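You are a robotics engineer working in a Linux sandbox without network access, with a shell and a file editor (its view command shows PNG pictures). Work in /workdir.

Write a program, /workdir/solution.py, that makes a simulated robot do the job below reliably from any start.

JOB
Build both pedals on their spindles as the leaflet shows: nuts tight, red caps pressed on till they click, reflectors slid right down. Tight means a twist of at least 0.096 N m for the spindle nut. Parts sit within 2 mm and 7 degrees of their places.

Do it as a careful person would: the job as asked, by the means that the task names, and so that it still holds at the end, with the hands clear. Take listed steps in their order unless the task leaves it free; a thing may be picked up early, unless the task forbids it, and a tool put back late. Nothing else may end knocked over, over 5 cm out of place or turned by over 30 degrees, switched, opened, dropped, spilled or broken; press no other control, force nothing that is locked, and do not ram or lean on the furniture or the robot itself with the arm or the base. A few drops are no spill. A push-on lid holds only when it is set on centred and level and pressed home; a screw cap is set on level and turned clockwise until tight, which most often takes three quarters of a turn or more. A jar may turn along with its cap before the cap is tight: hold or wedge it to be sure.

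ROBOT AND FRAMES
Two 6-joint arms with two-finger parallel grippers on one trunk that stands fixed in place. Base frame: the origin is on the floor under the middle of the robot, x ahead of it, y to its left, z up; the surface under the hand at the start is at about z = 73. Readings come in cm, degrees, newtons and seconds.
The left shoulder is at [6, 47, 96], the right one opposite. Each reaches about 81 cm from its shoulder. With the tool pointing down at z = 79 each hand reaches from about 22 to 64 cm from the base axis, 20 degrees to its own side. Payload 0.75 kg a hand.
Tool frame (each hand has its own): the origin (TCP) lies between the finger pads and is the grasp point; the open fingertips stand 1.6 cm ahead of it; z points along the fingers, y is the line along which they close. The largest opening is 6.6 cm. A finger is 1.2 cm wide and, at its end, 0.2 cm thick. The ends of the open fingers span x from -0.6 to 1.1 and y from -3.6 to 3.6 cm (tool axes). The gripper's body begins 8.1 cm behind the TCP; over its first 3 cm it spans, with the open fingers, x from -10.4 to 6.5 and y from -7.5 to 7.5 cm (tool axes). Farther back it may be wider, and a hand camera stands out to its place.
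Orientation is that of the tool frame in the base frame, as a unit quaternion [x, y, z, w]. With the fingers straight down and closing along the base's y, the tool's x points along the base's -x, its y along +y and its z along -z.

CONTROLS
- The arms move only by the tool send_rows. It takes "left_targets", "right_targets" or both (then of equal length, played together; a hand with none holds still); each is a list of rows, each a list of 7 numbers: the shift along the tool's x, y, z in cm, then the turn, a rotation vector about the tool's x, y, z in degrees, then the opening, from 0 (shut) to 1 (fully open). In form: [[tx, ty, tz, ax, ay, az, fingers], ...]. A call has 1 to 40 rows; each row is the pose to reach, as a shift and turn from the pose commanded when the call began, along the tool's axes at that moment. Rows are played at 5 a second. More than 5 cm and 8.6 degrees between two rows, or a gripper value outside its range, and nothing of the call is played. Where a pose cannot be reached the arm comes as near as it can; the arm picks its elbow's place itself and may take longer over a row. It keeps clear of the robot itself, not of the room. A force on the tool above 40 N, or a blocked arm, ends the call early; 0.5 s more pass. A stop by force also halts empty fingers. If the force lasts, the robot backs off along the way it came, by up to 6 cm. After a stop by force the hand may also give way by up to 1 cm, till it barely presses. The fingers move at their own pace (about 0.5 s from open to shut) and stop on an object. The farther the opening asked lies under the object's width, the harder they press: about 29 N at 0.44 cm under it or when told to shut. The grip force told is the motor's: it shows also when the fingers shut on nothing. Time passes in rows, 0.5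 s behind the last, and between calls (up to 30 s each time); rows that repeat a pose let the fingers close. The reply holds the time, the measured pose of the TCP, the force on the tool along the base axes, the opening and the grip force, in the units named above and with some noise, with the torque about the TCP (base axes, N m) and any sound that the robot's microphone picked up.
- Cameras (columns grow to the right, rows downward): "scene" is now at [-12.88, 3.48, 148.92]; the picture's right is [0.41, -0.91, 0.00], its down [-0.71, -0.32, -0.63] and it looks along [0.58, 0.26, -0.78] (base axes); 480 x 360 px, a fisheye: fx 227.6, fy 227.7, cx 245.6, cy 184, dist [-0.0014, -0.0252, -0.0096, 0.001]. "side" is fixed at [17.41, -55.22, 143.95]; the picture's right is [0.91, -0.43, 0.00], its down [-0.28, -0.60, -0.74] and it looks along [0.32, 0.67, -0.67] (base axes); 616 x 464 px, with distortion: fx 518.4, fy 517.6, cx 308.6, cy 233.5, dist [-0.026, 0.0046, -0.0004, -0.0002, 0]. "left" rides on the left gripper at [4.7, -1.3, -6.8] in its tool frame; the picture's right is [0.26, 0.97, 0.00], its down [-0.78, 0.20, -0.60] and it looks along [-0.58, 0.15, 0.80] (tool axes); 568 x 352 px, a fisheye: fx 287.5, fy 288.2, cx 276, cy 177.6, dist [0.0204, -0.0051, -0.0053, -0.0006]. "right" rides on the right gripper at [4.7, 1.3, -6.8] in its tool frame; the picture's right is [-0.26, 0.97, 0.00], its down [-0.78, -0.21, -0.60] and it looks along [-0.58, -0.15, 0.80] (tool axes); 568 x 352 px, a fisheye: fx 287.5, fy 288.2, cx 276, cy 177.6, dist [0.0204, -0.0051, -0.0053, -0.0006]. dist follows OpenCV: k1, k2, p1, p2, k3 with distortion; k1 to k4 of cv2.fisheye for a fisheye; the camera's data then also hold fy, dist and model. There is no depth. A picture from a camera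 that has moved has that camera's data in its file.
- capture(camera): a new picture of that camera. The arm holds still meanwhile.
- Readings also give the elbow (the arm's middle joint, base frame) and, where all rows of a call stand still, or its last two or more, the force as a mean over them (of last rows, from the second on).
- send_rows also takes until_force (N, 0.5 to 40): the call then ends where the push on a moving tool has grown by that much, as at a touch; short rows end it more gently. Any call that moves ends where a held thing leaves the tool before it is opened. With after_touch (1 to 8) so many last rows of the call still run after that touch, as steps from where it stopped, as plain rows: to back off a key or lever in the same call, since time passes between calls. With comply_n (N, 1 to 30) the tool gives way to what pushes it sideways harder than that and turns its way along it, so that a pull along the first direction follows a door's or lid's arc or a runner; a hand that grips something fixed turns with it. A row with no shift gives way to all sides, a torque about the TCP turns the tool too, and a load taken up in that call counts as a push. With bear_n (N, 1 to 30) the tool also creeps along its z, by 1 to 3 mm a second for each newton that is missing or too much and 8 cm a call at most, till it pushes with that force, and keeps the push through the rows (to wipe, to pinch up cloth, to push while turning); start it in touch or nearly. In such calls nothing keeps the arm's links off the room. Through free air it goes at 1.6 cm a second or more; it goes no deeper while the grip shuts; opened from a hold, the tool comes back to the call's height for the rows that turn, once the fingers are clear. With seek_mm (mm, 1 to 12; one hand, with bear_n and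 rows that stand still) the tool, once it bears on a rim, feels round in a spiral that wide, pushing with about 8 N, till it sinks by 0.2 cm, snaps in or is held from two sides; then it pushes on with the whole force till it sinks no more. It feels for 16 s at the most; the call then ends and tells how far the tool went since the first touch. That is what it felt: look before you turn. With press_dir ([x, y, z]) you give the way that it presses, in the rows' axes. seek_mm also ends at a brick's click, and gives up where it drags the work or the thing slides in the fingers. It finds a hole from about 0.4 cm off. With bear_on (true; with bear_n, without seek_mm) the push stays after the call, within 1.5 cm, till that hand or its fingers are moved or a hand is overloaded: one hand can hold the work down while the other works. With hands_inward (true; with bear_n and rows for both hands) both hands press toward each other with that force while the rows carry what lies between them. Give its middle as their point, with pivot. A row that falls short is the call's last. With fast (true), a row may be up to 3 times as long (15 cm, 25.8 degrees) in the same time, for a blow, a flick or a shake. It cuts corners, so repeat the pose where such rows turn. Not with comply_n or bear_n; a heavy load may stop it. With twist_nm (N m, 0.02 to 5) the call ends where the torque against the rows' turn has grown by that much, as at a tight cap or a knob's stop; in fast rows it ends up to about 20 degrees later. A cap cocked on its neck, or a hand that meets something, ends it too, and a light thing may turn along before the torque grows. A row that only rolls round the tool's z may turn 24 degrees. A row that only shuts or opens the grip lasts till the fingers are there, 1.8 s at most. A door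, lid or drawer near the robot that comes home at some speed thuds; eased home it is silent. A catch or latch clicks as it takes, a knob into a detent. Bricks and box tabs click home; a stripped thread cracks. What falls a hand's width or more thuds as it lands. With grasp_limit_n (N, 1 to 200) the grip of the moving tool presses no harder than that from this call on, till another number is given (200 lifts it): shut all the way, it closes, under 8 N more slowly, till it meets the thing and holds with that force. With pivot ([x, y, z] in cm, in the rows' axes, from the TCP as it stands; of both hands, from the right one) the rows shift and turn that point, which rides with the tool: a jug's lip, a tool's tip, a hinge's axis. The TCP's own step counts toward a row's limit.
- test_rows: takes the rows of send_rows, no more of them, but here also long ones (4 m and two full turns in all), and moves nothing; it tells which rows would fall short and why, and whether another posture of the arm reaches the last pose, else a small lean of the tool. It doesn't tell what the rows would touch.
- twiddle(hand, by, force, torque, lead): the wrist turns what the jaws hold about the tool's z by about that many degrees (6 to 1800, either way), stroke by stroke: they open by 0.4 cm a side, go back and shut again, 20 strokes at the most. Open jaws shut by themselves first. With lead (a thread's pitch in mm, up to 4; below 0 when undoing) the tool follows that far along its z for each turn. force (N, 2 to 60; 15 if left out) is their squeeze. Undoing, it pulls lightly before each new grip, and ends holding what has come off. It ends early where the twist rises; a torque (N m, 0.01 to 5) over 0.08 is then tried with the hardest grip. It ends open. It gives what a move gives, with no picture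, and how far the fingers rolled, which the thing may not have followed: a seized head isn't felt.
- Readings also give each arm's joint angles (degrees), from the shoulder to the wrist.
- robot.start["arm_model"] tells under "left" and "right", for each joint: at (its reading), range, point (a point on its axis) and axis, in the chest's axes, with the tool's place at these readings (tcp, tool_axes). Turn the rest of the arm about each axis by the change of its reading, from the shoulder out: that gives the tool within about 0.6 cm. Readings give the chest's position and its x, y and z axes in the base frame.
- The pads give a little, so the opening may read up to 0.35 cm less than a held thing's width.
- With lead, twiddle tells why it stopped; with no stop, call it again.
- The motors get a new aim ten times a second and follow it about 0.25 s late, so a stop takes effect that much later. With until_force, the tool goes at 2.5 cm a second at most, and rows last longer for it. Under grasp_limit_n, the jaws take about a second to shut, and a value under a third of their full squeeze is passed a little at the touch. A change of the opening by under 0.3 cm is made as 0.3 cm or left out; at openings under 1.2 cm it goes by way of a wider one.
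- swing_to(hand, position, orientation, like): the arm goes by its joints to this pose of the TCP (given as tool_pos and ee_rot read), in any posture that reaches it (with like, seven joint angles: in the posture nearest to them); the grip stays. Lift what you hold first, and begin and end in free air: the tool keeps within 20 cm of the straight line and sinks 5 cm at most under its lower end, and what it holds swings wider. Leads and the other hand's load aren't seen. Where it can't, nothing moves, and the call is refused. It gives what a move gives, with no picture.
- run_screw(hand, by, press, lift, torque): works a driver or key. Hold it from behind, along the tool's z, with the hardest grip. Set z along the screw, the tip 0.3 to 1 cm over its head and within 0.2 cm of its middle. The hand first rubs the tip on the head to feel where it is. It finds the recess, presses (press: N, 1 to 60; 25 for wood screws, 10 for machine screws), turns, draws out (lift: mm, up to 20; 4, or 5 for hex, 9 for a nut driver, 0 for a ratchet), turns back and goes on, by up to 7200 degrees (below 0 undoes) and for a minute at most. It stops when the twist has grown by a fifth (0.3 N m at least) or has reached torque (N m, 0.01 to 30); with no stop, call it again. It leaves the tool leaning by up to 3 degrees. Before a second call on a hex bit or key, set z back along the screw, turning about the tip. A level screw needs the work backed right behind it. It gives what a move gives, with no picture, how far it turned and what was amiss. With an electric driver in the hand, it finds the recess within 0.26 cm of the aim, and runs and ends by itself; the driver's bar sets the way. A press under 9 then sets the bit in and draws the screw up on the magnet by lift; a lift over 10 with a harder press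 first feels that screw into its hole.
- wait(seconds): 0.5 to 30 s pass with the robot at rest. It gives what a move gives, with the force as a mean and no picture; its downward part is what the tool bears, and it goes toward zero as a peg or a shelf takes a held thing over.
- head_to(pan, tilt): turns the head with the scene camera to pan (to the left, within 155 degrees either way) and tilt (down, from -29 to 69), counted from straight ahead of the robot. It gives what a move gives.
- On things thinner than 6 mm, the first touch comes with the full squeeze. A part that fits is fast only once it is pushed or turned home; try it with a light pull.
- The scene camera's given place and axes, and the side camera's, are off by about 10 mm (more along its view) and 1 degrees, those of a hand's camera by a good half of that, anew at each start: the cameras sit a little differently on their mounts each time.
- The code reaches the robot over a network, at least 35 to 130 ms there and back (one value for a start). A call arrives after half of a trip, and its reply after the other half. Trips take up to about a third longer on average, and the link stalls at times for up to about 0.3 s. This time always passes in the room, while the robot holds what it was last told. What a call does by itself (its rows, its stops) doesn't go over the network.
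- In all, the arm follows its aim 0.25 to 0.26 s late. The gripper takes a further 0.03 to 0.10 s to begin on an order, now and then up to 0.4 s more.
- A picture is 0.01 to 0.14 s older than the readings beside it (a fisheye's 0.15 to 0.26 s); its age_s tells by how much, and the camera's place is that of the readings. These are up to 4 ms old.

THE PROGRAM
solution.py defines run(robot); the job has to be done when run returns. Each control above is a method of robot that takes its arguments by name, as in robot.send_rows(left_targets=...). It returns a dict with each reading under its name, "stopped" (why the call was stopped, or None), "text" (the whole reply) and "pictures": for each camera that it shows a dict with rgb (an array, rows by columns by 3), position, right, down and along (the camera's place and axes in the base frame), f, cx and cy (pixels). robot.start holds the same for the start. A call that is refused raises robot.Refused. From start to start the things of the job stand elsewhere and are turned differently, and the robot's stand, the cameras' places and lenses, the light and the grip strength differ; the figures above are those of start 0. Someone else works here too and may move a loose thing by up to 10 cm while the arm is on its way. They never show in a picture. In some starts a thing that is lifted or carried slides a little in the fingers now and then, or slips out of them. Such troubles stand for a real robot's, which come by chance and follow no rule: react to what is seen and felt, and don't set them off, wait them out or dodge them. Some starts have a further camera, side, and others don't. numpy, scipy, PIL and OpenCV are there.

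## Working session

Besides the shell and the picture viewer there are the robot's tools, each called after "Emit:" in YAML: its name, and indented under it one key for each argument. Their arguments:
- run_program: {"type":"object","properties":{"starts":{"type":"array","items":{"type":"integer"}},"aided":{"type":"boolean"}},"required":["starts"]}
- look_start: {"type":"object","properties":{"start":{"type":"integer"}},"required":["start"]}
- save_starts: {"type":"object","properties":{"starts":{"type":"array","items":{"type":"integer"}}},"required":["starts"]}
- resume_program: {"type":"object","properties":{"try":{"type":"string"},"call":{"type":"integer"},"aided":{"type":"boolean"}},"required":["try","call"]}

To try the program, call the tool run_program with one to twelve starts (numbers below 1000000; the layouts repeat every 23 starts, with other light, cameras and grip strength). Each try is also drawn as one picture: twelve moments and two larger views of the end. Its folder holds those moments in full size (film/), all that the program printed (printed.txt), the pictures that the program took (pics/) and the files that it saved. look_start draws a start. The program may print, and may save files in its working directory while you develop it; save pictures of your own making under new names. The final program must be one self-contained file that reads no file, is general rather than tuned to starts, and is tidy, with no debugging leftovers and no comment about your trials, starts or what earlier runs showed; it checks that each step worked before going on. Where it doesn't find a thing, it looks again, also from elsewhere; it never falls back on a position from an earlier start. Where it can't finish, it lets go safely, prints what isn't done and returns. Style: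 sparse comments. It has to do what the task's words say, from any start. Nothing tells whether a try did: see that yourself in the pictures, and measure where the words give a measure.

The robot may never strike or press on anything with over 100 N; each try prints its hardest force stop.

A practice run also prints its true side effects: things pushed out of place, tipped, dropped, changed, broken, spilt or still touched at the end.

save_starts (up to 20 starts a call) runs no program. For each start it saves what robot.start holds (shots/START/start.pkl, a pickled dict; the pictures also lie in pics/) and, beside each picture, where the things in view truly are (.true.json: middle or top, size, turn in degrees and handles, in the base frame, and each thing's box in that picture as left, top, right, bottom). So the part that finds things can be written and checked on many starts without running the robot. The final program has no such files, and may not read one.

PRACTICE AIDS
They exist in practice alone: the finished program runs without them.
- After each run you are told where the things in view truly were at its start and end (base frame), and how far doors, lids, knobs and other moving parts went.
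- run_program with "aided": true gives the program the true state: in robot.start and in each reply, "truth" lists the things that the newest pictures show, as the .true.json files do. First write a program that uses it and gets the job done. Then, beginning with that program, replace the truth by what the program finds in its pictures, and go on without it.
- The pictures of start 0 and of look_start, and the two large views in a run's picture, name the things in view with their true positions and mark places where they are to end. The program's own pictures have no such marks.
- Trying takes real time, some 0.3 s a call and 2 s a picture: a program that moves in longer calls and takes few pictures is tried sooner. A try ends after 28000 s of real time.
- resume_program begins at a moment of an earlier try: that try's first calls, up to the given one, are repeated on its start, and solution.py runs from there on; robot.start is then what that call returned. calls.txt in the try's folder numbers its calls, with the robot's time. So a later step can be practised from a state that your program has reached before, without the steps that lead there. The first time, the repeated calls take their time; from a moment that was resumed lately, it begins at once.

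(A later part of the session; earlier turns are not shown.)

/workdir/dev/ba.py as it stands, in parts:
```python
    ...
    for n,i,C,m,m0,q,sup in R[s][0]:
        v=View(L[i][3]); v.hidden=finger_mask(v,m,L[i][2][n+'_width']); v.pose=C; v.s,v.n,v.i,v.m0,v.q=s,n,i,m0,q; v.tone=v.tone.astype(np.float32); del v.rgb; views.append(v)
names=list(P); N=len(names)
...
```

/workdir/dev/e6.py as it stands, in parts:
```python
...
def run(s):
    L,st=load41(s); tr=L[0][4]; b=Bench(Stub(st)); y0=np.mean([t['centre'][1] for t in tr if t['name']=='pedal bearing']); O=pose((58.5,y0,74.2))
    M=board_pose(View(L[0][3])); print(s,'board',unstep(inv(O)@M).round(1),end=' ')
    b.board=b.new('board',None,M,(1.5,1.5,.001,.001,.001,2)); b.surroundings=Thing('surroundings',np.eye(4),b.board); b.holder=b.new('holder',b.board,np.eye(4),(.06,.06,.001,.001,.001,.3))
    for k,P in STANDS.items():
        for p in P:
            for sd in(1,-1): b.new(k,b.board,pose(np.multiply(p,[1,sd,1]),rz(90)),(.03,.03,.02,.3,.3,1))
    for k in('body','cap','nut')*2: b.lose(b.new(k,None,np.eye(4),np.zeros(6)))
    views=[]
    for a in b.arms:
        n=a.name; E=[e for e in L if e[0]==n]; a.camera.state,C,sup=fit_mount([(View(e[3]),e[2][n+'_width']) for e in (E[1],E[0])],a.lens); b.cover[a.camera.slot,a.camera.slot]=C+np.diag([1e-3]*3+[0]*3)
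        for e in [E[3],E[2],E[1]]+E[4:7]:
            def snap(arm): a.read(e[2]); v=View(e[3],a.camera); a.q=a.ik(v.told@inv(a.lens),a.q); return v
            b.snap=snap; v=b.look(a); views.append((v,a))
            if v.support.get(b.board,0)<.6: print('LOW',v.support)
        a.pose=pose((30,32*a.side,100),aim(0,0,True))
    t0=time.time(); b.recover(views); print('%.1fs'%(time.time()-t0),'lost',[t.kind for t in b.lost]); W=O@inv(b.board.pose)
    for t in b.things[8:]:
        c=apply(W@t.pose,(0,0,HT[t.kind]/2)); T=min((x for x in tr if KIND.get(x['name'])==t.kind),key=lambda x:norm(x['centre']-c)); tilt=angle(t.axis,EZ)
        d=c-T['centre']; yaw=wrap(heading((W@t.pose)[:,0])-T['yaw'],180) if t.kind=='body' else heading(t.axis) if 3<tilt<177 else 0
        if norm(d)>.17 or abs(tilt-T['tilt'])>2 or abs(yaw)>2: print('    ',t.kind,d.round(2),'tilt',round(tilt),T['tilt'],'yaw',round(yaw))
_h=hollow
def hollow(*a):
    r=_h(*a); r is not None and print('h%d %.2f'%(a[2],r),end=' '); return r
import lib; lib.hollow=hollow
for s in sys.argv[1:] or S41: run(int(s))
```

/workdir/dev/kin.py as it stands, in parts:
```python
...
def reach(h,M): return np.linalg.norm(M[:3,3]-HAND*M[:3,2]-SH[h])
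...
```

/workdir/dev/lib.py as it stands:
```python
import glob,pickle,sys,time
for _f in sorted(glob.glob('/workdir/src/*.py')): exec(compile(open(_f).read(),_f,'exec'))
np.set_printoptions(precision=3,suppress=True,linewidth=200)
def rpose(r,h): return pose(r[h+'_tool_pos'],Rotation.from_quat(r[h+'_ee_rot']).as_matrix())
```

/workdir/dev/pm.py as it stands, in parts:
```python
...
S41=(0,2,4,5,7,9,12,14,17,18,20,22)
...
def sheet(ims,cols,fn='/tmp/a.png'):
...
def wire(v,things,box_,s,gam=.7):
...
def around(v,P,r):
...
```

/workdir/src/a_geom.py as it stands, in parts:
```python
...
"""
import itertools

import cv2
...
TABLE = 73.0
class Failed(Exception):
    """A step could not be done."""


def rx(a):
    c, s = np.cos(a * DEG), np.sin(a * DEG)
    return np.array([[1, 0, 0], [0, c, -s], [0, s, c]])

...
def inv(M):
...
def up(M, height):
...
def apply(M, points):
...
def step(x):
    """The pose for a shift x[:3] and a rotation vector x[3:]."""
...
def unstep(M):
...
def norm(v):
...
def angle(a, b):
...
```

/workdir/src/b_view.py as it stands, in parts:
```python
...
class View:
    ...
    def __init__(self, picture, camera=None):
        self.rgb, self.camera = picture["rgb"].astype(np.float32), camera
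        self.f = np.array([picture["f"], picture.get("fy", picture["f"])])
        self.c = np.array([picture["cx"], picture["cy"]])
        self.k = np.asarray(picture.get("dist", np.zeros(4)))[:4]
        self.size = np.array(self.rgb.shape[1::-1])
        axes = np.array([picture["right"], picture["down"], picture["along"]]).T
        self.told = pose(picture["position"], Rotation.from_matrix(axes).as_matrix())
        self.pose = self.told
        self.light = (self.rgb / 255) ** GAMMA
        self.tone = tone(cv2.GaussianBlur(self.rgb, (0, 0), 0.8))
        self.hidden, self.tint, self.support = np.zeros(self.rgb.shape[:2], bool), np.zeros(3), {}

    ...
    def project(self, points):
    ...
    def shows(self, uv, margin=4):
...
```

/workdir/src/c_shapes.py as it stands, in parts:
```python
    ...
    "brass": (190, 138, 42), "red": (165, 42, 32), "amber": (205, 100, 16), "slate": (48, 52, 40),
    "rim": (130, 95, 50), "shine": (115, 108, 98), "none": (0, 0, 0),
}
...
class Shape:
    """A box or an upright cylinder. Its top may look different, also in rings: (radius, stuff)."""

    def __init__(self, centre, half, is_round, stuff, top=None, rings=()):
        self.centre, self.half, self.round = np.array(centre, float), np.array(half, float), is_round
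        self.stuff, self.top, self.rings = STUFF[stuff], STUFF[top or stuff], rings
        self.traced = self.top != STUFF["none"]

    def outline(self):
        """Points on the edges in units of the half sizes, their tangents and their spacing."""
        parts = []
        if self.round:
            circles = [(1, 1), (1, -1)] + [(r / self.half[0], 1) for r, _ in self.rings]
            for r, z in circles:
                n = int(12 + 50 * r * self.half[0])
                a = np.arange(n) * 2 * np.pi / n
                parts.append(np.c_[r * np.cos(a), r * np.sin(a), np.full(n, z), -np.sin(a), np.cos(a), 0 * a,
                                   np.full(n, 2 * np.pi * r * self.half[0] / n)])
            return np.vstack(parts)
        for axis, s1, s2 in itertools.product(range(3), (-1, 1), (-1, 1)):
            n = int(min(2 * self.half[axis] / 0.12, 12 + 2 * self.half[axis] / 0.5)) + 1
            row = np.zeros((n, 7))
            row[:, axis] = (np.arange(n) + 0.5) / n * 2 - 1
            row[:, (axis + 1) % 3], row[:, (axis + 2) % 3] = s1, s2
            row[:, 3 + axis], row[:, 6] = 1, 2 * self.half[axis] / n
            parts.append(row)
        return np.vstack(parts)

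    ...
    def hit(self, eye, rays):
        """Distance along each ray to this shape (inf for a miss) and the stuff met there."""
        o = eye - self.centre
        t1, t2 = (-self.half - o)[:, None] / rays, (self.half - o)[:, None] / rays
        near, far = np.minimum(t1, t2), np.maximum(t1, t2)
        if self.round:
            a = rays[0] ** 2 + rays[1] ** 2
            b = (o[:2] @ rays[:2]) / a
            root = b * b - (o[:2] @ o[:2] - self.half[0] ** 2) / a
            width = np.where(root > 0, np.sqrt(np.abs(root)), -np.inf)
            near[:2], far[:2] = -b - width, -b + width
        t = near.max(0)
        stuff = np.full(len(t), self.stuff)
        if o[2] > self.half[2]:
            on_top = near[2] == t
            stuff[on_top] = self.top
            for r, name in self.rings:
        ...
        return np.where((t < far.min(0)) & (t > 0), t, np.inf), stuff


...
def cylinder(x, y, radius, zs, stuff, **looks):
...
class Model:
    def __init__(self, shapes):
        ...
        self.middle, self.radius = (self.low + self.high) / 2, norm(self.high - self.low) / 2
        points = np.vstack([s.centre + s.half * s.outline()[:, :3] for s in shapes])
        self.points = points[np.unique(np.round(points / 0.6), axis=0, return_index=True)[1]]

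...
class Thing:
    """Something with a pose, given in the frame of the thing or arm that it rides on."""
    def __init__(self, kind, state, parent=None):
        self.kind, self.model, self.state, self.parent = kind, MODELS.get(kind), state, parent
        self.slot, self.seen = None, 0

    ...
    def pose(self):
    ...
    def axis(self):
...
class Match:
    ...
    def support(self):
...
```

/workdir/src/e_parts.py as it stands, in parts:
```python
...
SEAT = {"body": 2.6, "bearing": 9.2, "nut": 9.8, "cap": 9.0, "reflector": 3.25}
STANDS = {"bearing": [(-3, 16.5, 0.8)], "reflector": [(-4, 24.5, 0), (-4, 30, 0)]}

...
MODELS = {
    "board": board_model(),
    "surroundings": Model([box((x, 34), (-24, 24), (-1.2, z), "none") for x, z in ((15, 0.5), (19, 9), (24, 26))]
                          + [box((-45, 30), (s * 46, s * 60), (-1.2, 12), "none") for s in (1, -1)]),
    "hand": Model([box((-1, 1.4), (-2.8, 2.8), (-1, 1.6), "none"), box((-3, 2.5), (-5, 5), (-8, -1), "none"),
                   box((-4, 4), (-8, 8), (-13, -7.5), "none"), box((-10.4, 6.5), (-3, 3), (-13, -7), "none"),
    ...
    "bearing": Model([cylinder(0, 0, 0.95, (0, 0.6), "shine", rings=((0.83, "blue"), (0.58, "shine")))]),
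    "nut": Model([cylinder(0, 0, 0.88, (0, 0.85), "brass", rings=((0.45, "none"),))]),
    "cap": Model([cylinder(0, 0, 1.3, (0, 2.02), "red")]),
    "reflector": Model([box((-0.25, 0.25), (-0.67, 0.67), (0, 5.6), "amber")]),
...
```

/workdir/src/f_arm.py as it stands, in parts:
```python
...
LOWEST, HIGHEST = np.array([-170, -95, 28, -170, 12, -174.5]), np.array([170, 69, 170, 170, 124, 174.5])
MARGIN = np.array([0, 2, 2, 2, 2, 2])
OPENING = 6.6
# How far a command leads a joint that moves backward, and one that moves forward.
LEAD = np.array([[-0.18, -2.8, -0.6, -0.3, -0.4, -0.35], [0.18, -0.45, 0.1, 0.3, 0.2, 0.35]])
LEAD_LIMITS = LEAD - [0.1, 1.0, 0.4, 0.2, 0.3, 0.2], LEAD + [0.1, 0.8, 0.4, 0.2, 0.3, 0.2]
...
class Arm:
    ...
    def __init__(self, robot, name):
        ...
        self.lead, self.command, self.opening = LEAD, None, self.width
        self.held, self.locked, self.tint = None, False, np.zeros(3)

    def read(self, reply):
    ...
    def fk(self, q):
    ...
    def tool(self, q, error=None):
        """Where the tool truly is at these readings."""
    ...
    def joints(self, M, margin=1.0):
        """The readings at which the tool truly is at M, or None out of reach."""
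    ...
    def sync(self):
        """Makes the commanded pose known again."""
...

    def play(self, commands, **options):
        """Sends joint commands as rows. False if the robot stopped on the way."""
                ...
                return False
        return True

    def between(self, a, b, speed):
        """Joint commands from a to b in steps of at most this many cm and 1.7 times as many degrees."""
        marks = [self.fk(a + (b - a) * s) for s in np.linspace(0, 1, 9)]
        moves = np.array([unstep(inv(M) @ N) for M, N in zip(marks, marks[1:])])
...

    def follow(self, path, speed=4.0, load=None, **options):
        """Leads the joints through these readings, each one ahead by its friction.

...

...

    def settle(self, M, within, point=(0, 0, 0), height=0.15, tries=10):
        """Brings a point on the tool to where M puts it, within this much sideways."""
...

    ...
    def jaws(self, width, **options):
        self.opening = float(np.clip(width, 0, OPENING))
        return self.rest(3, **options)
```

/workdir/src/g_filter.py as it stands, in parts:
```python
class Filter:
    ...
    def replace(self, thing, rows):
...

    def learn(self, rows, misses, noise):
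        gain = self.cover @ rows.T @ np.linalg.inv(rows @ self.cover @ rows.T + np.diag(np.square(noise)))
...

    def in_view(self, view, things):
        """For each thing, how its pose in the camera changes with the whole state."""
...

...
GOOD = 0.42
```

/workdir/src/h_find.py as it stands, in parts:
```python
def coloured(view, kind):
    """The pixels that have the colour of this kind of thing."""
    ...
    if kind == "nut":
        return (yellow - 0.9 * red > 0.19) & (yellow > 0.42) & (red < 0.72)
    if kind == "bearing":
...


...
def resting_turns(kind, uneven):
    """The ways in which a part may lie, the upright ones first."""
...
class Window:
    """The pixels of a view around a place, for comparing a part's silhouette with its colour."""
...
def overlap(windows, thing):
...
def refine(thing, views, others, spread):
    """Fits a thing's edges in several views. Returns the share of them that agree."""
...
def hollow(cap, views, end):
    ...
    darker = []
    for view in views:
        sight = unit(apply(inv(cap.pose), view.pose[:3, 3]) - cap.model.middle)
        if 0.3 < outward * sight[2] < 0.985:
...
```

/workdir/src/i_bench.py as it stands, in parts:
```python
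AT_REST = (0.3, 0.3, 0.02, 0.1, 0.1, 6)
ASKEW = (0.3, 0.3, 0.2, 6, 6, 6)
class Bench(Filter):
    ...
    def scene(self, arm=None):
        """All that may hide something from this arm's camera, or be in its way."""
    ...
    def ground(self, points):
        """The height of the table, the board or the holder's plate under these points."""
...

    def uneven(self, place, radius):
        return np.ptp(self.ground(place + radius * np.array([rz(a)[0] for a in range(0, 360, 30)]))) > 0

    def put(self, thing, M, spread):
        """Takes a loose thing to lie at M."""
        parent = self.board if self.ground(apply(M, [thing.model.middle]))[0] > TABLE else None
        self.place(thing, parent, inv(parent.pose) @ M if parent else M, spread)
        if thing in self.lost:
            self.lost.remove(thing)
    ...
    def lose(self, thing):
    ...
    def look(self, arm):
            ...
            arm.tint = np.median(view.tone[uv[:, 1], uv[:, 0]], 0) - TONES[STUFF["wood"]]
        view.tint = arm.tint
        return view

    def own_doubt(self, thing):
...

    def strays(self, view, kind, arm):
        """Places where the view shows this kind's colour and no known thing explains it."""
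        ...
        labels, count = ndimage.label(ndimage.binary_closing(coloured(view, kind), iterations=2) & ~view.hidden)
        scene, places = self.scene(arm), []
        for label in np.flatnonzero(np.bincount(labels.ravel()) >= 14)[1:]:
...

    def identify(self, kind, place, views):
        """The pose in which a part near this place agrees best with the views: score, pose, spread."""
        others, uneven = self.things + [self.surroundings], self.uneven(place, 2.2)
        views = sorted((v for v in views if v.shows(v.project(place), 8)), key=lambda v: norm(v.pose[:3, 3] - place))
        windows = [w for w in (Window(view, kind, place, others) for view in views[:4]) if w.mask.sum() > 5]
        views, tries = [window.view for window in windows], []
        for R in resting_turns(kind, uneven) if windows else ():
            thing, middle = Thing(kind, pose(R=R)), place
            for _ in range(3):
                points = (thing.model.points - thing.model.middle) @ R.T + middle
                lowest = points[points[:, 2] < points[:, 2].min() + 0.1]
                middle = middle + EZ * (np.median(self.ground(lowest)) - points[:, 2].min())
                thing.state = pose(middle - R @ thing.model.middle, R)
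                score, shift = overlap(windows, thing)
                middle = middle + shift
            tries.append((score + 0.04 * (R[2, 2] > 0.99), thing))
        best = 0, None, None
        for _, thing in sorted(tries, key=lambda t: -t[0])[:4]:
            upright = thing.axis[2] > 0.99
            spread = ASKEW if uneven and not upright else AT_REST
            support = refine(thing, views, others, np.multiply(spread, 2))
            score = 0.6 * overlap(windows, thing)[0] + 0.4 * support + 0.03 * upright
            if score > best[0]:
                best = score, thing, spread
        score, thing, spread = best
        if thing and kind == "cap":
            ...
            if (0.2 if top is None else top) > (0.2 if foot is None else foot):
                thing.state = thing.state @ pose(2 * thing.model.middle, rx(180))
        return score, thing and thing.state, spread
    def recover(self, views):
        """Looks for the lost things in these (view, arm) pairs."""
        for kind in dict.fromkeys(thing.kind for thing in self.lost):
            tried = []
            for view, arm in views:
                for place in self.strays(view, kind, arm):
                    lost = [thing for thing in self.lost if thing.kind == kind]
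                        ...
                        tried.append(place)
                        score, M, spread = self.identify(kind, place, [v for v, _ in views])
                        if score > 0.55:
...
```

```bash
cd /workdir; python - <<'EOF'
import re
def sub(fn,a,b,n=1):
    s=open(fn).read(); assert a in s,(fn,a); open(fn,'w').write(s.replace(a,b,n))
sub('src/a_geom.py','import itertools\n','import functools\nimport itertools\n')
sub('src/a_geom.py','''    """A step could not be done."""
''','''    """A step could not be done."""


class Stopped(Failed):
    """The robot ended a move early."""
''')
sub('src/b_view.py','self.pose = self.told\n','self.pose = self.on_board = self.told\n')
sub('src/c_shapes.py','self.slot, self.seen = None, 0','self.slot = None')
sub('src/c_shapes.py','''        points = np.vstack([s.centre''','''        self.end_for_end = pose(2 * self.middle, rx(180))
        points = np.vstack([s.centre''')
sub('src/e_parts.py','Model([cylinder(0, 0, 1.3, (0, 2.02), "red")])','Model([cylinder(0, 0, 1.3, (0, 2.02), "red"), cylinder(0, 0, 0.4, (2.02, 2.2), "red")])')
sub('src/e_parts.py','STANDS = ','TWO_ENDED = ("bearing", "nut", "reflector")\nSTANDS = ')
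s=open('src/f_arm.py').read()
a=s.index('    def play('); b=s.index('    def between(')
s=s[:a]+s[b:]
a=s.index('    def follow('); b=s.index('    def settle(')
s=s[:a]+'''    def leading(self, q, last):
        """The command that takes the joints from their last readings to q, and the way that each one moves."""
        way = np.sign(q - last) * (np.abs(q - last) > [0.02, 0.07, 0.1, 0.15, 0.1, 0.2])
        return q + self.lead.mean(0) + way * np.diff(self.lead, axis=0)[0] / 2, way

    def follow(self, path, speed=4.0, load=None, hold=0):
        """Leads the joints through these readings. Without a load the move is free, and it teaches the friction."""
        commands = [self.command]
        for q, last in zip(path, [self.q] + list(path)):
            command, way = self.leading(q, last)
            commands += self.between(commands[-1], command + (0 if load is None else load), speed)
        play({self: commands[1:] + commands[-1:] * hold})
        if load is None:
            change = np.clip(path[-1] - self.q, -0.4, 0.4) * [0.2, 0.35, 0.2, 0.1, 0.1, 0.1]
            self.lead = np.clip(self.lead + change * [way < 0, way > 0], *LEAD_LIMITS)

    def line(self, A, B):
        """Readings along the straight way between two tool poses, or None out of reach."""
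        x = unstep(inv(A) @ B)
        shares = np.linspace(0, 1, int(max(norm(x[:3]) / 1.5, norm(x[3:]) / 4)) + 2)[1:]
        path = [self.joints(A @ step(x * share), 0) for share in shares]
        return None if any(q is None for q in path) else path

    def slide(self, M, speed=1.5, load=None):
        path = self.line(self.pose, M)
        if not path:
            raise Failed("a place is out of reach")
        self.follow(path, speed, load)

    def rest(self, rows=1, **options):
        """Holds still, with each joint in the middle of its friction."""
        middle = self.q + self.lead.mean(0)
        play({self: self.between(self.command, middle, 4) + [middle] * (rows - 1)}, **options)

    def nudge(self, M, point, load=None):
        """A small move to M. Only three joints take up what a point on the tool is off sideways."""
        q = self.joints(M, 0)
        if q is None:
            raise Failed("a place is out of reach")
        q = np.where(np.abs(q - self.q) < [0, 0, 0.7, 1.0, 0, 1.0], self.q, q)
        here = apply(self.tool(q), point)
        slopes = np.array([apply(self.tool(q + e), point) - here for e in 0.01 * np.eye(6)]).T / 0.01
        free = np.array([1, 1, 0.05, 0.05, 1, 0.05])
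        change = np.linalg.lstsq(np.vstack([slopes * free, 0.03 * np.eye(6)]),
                                 np.r_[apply(M, point) - here, np.zeros(6)], rcond=None)[0]
        self.follow([q + free * change], 0.25, load)

'''+s[b:]
s=s.replace('''                return True
            if not self.nudge(pose((0, 0, -miss[2] * (1 if level else 0.15))) @ M, point):
                break
        return False
''','''                break
            self.nudge(up(M, -miss[2] * (1 if level else 0.15)), point)
''').replace('def settle(self, M, within, point=(0, 0, 0), height=0.15, tries=10)','def settle(self, M, point, within=0.06, height=0.15, tries=8)')
s=s.replace('''        return self.rest(3, **options)
''','''        self.rest(3, **options)


def play(commands, **options):
    """Sends each arm's joint commands as rows, all at the same time."""
    arms = list(commands)
    for first in range(0, len(commands[arms[0]]), 40):
        for arm in arms:
            part = np.clip(commands[arm][first:first + 40], LOWEST - OVERREACH[0], HIGHEST + OVERREACH[1])
            start, arm.command = inv(arm.fk(arm.command)), part[-1]
            options[arm.name + "_targets"] = [unstep(start @ arm.fk(q)).tolist() + [arm.opening / OPENING] for q in part]
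        reply = arms[0].robot.send_rows(**options)
        for arm in arms:
            arm.read(reply)
            arm.clicked |= "snap" in reply["text"]
            if reply["stopped"]:
                arm.sync()
        if reply["stopped"]:
            raise Stopped(reply["stopped"])


''')
s=s.replace('OPENING = 6.6\n','OVERREACH = np.array([[0, 5, 4, 4, 4, 0.4], [0, 0.9, 4, 4, 1.9, 0.4]])\nOPENING = 6.6\n')
s=s.replace('self.held, self.locked, self.tint = None, False, np.zeros(3)','self.held, self.locked, self.clicked, self.tint = None, False, False, np.zeros(3)')
open('src/f_arm.py','w').write(s)
s=open('src/g_filter.py').read()
a=s.index('    def learn('); b=s.index('    def in_view(')
open('src/g_filter.py','w').write(s[:a]+s[b:])
sub('src/i_bench.py','''        parent = self.board if self.ground(apply(M, [thing.model.middle]))[0] > TABLE else None
        self.place(thing, parent, inv(parent.pose) @ M if parent else M, spread)
''','''        if thing.kind in TWO_ENDED and M[2, 2] < 0:
            M = M @ thing.model.end_for_end
        self.place(thing, self.board, inv(self.board.pose) @ M, spread)
''')
sub('src/i_bench.py','''        view.tint = arm.tint
        return view
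''','''        view.tint, view.on_board = arm.tint, inv(self.board.pose) @ view.pose
        gone = [t for t in self.loose() if view.support.get(t, 1) < GOOD and self.coverage(view, t) < 0.25]
        for thing in gone:
            self.lose(thing)
        if gone:
            self.recover([view])
        return view

    def loose(self, kind=None):
        return [t for t in self.things if t.parent in (self.board, None) and t.kind in SEAT and kind in (None, t.kind)]

    def coverage(self, view, thing):
        """How well the thing's silhouette and its colour agree."""
        others = [other for other in self.scene(view.camera.parent) if other is not thing]
        return overlap([Window(view, thing.kind, thing.middle, others)], thing)[0]
''')
sub('src/i_bench.py','def strays(self, view, kind, arm):','def strays(self, view, kind):')
sub('src/i_bench.py','scene, places = self.scene(arm), []','scene, places = self.scene(view.camera.parent), []')
sub('src/i_bench.py','thing.state @ pose(2 * thing.model.middle, rx(180))','thing.state @ thing.model.end_for_end')
sub('src/i_bench.py','''        """Looks for the lost things in these (view, arm) pairs."""
''','''        """Looks for the lost things in these views."""
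        views = [view for view in views if view.support]
        for view in views:
            view.pose = self.board.pose @ view.on_board
''')
sub('src/i_bench.py','''            for view, arm in views:
                for place in self.strays(view, kind, arm):''','''            for view in views:
                for place in self.strays(view, kind):''')
sub('src/i_bench.py','self.identify(kind, place, [v for v, _ in views])','self.identify(kind, place, views)')
sub('dev/e6.py','views.append((v,a))','views.append(v)')
sub('dev/e6.py',"_h=hollow\ndef hollow(*a):\n    r=_h(*a); r is not None and print('h%d %.2f'%(a[2],r),end=' '); return r\nimport lib; lib.hollow=hollow\n","")
EOF
cd dev; OMP_NUM_THREADS=1 python e6.py
```

```text
0 board [-1.7 -0.9 -0.   0.   0.   0. ] 4.2s lost ['nut']
2 board [-0.1  1.  -0.   0.   0.  -0.4] 3.0s lost ['nut']
     cap [ 0.01 -0.04 -0.05] tilt 26 28 yaw -178
4 board [-0.1 -0.1 -0.   0.   0.   0. ] 2.7s lost []
     nut [-0.04 -0.03  0.15] tilt 88 90 yaw -173
5 board [-1.4 -0.3 -0.   0.   0.  -0.7] 2.9s lost []
     nut [-0.02 -0.02 -0.16] tilt 28 0 yaw -86
7 board [-1.3  0.7 -0.   0.   0.  -0.8] 2.6s lost []
9 board [-1.7  0.9 -0.   0.   0.   0.5] 2.4s lost ['nut', 'nut']
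12 board [ 2.   0.4 -0.   0.   0.   0.5] 2.8s lost []
     cap [ 0.04 -0.01  0.18] tilt 91 0 yaw -1
     nut [-0.02  0.02 -0.02] tilt 85 90 yaw 0
14 board [-1.2  2.1 -0.   0.   0.   0.3] 0.3s lost []
     reflector [-0.31  0.09  0.  ] tilt 0 0 yaw 0
     nut [-0.02 -0.03 -0.07] tilt 32 0 yaw 150
17 board [-2.9 -0.7 -0.   0.   0.   0. ] 3.1s lost []
18 board [-3.3 -1.9 -0.   0.   0.  -1.1] 3.1s lost []
20 board [-1.6  0.9 -0.   0.   0.   1.1] 1.8s lost ['bearing']
     nut [-0.12  0.05  0.07] tilt 50 50 yaw 155
22 board [-1.6  1.1 -0.   0.   0.   0.5] 2.7s lost ['nut']
     nut [-0.09  0.02  0.04] tilt 54 51 yaw 160
```

```bash
cd /workdir; python - <<'EOF'
def sub(fn,a,b,n=1):
    s=open(fn).read(); assert a in s,(fn,a); open(fn,'w').write(s.replace(a,b,n))
sub('src/i_bench.py','''        gone = [t for t in self.loose() if view.support.get(t, 1) < GOOD and self.coverage(view, t) < 0.25]
        for thing in gone:
            self.lose(thing)
        if gone:
            self.recover([view])
''','''        if not any(thing.kind == "body" for thing in self.lost):
            for thing in self.loose():
                if view.support.get(thing, 1) < GOOD and self.coverage(view, thing) < 0.25:
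                    self.lose(thing)
                    self.recover([view])
''')
s=open('dev/e6.py').read()
s=s.replace("for s in sys.argv[1:] or S41: run(int(s))","    return b,views,tr,W\nif __name__=='__main__':\n  for s in sys.argv[1:] or S41: run(int(s))")
open('dev/e6.py','w').write(s)
EOF
cat > dev/e7.py <<'EOF'
from e6 import *
ims=[]
for s in (0,9,5):
    b,views,tr,W=run(s)
    for t in tr:
        if t['name']!='spindle nut': continue
        p=apply(inv(W),t['centre'])
        for n in [x for x in b.things if x.kind=='nut']: b.lose(n)
        st=[(i,(q-p).round(1).tolist()) for i,v in enumerate(views) for q in b.strays(v,'nut') if norm(q-p)<3]
        sc,M,sp=b.identify('nut',p,views); print('  ',len(st),'of',sum(v.shows(v.project(p),8) for v in views),round(sc,2),M is not None and round(angle(M[:3,2],EZ)))
        for v in sorted((v for v in views if v.shows(v.project(p),8)),key=lambda v:norm(v.pose[:3,3]-p))[:3]:
            x0,y0,x1,y1=around(v,p,22); im=wire(v,[Thing('nut',M)] if M is not None else [],(x0,y0,x1,y1),4,1); m=cv2.resize(coloured(v,'nut')[y0:y1,x0:x1].astype(np.uint8)*255,None,fx=4,fy=4,interpolation=0)
            ims.append(np.vstack([im,np.dstack([m]*3)]))
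sheet(ims,6)
EOF
cd dev; OMP_NUM_THREADS=1 python e7.py
```

```text
0 board [-1.7 -0.9 -0.   0.   0.   0. ] 4.0s lost ['nut']
   5 of 8 0.87 0
   9 of 9 0.6 0
9 board [-1.7  0.9 -0.   0.   0.   0.5] 3.1s lost ['nut', 'nut']
   7 of 8 0.45 36
   6 of 7 0.51 62
5 board [-1.4 -0.3 -0.   0.   0.  -0.7] 2.8s lost []
     nut [-0.02 -0.02 -0.16] tilt 28 0 yaw -86
   7 of 8 0.63 0
   6 of 7 0.68 46
```

View /tmp/a.png

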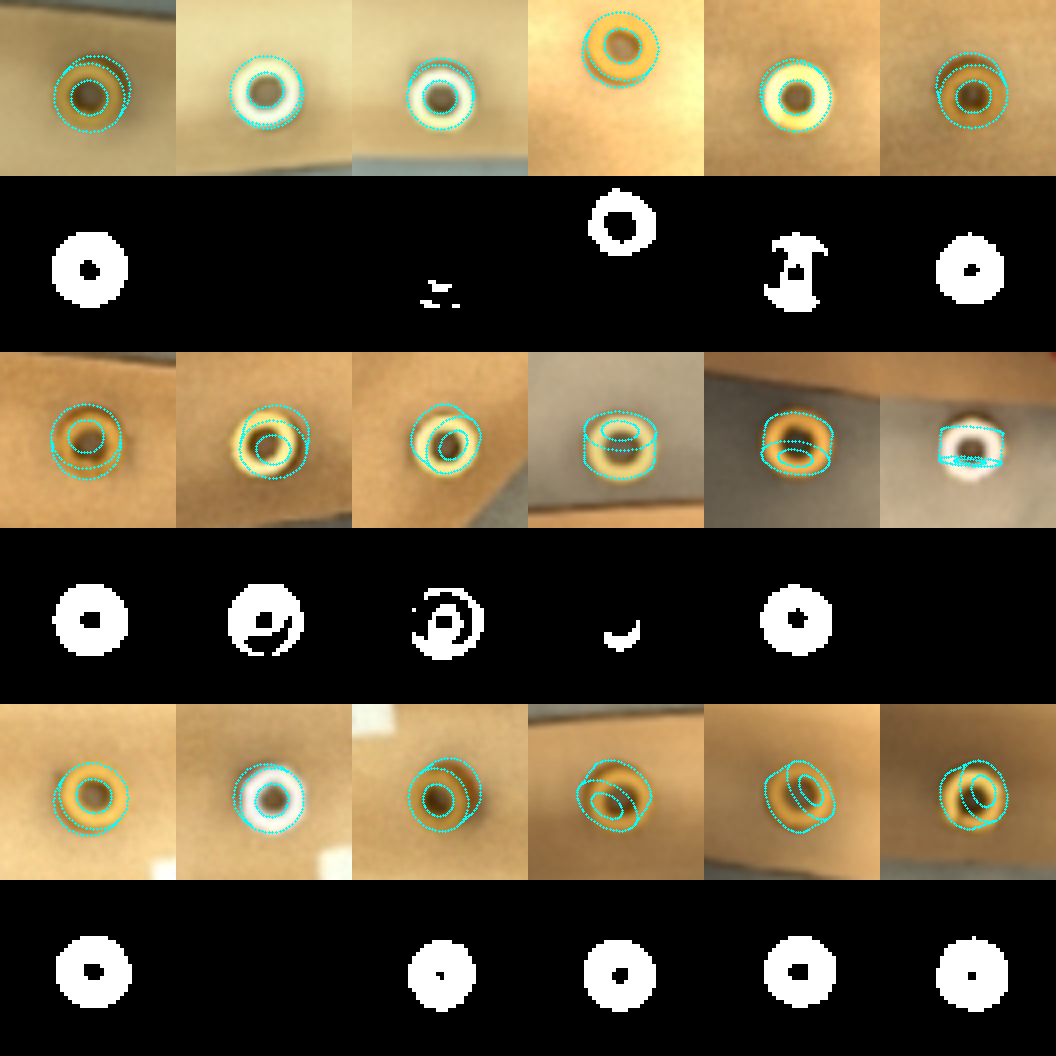

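```bash
cd /workdir; python - <<'EOF'
def sub(fn,a,b,n=1):
    s=open(fn).read(); assert a in s,(fn,a); open(fn,'w').write(s.replace(a,b,n))
sub('src/c_shapes.py','"shine": (115, 108, 98), ','"shine": (115, 108, 98), "bore": (90, 62, 28), ')
sub('src/c_shapes.py','Its top may look different','Its ends may look different')
sub('src/c_shapes.py','''            circles = [(1, 1), (1, -1)] + [(r / self.half[0], 1) for r, _ in self.rings]
            for r, z in circles:''','''            for r, z in itertools.product([1] + [r / self.half[0] for r, _ in self.rings], (1, -1)):''')
sub('src/c_shapes.py','if o[2] > self.half[2]:','if abs(o[2]) > self.half[2]:')
sub('src/e_parts.py','rings=((0.45, "none"),)','rings=((0.42, "bore"),)')
sub('src/h_find.py','return (yellow - 0.9 * red > 0.19) & (yellow > 0.42) & (red < 0.72)','return ndimage.binary_fill_holes((yellow - 0.9 * red > 0.19) & (yellow > 0.42) & (red < 0.72))')
sub('src/i_bench.py','''        windows = [w for w in (Window(view, kind, place, others) for view in views[:4]) if w.mask.sum() > 5]
''','''        windows = [w for w in (Window(view, kind, place, others) for view in views[:7]) if w.mask.sum() > 5]
        windows = [w for w in windows if w.mask.mean() > 0.65 * np.median([w.mask.mean() for w in windows])][:4]
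''')
sub('src/i_bench.py','self.uneven(place, 2.2)','self.uneven(place, MODELS[kind].radius + 0.3)')
EOF
cd dev; OMP_NUM_THREADS=1 python e6.py
```

```text
0 board [-1.7 -0.9 -0.   0.   0.   0. ] 3.1s lost []
     nut [-0.09  0.02  0.27] tilt 51 0 yaw 91
2 board [-0.1  1.  -0.   0.   0.  -0.4] 3.9s lost []
     cap [ 0.01 -0.04 -0.04] tilt 27 28 yaw -179
     nut [-0.05 -0.03  0.08] tilt 11 0 yaw 63
4 board [-0.1 -0.1 -0.   0.   0.   0. ] 3.5s lost []
     nut [ 0.02 -0.04 -0.18] tilt 89 90 yaw 179
5 board [-1.4 -0.3 -0.   0.   0.  -0.7] 3.1s lost []
     cap [ 0.07 -0.07 -0.57] tilt 0 0 yaw 0
7 board [-1.3  0.7 -0.   0.   0.  -0.8] 3.0s lost []
9 board [-1.7  0.9 -0.   0.   0.   0.5] 2.8s lost []
12 board [ 2.   0.4 -0.   0.   0.   0.5] 3.0s lost []
     cap [ 0.07 -0.01  0.19] tilt 90 0 yaw -1
     nut [-0.02  0.03 -0.05] tilt 89 90 yaw 7
14 board [-1.2  2.1 -0.   0.   0.   0.3] 2.7s lost []
17 board [-2.9 -0.7 -0.   0.   0.   0. ] 3.0s lost []
18 board [-3.3 -1.9 -0.   0.   0.  -1.1] 3.6s lost []
20 board [-1.6  0.9 -0.   0.   0.   1.1] 2.5s lost []
     nut [-0.09  0.05  0.1 ] tilt 50 50 yaw 26
22 board [-1.6  1.1 -0.   0.   0.   0.5] 2.8s lost []
     nut [-0.07  0.01  0.06] tilt 46 51 yaw 171
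```

```bash
cd /workdir; python - <<'EOF'
def sub(fn,a,b,n=1):
    s=open(fn).read(); assert a in s,(fn,a); open(fn,'w').write(s.replace(a,b,n))
s=open('src/i_bench.py').read()
a=s.index('    def uneven('); b=s.index('    def put(')
s=s[:a]+'''    def levels(self, place, radius):
        """The heights that the ground has around a place, the lowest first."""
        return np.unique(self.ground(place + radius * np.array([rz(a)[0] for a in range(0, 360, 30)])))

'''+s[b:]
a=s.index('    def identify('); b=s.index('        score, thing, spread = best')
s=s[:a]+'''    def identify(self, kind, place, views):
        """The pose in which a part near this place agrees best with the views: score, pose, spread."""
        others, model = self.things + [self.surroundings], MODELS[kind]
        views = sorted((v for v in views if v.shows(v.project(place), 8)), key=lambda v: norm(v.pose[:3, 3] - place))
        windows = [w for w in (Window(view, kind, place, others) for view in views[:7]) if w.mask.sum() > 5]
        windows = [w for w in windows if w.mask.mean() > 0.65 * np.median([w.mask.mean() for w in windows])][:4]
        views, levels, tries = [window.view for window in windows], self.levels(place, model.radius + 0.3), []
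        for level in levels if windows else ():
            for R in resting_turns(kind, level < levels[-1]):
                thing, shift = Thing(kind, pose(place - R @ model.middle, R)), np.zeros(3)
                thing.state[2, 3] = level - np.min(model.points @ R[2])
                for _ in range(3):
                    thing.state = pose(shift) @ thing.state
                    score, shift = overlap(windows, thing)
                upright = R[2, 2] > 0.99
                tries.append((score + 0.06 * upright, thing, ASKEW if level < levels[-1] and not upright else AT_REST))
        best = 0, None, None
        for _, thing, spread in sorted(tries, key=lambda t: -t[0])[:6]:
            bonus = 0.04 * (thing.axis[2] > 0.99)
            support = refine(thing, views, others, np.multiply(spread, 2))
            score = 0.6 * overlap(windows, thing)[0] + 0.4 * support + bonus
            if score > best[0]:
                best = score, thing, spread
'''+s[b:]
open('src/i_bench.py','w').write(s)
EOF
cd dev; OMP_NUM_THREADS=1 python e6.py
```

```text
0 board [-1.7 -0.9 -0.   0.   0.   0. ] 4.2s lost []
2 board [-0.1  1.  -0.   0.   0.  -0.4] 4.5s lost []
     cap [ 0.01 -0.04 -0.04] tilt 27 28 yaw -179
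4 board [-0.1 -0.1 -0.   0.   0.   0. ] 4.2s lost []
     nut [ 0.02 -0.04 -0.18] tilt 89 90 yaw 179
5 board [-1.4 -0.3 -0.   0.   0.  -0.7] 4.2s lost []
7 board [-1.3  0.7 -0.   0.   0.  -0.8] 5.5s lost []
9 board [-1.7  0.9 -0.   0.   0.   0.5] 4.0s lost []
12 board [ 2.   0.4 -0.   0.   0.   0.5] 3.5s lost []
     nut [-0.02  0.03 -0.05] tilt 89 90 yaw 7
14 board [-1.2  2.1 -0.   0.   0.   0.3] 3.5s lost []
17 board [-2.9 -0.7 -0.   0.   0.   0. ] 3.8s lost []
18 board [-3.3 -1.9 -0.   0.   0.  -1.1] 4.2s lost []
20 board [-1.6  0.9 -0.   0.   0.   1.1] 3.7s lost []
     nut [-0.09  0.05  0.1 ] tilt 50 50 yaw 26
22 board [-1.6  1.1 -0.   0.   0.   0.5] 3.4s lost []
     nut [-0.07  0.01  0.06] tilt 46 51 yaw 171
```

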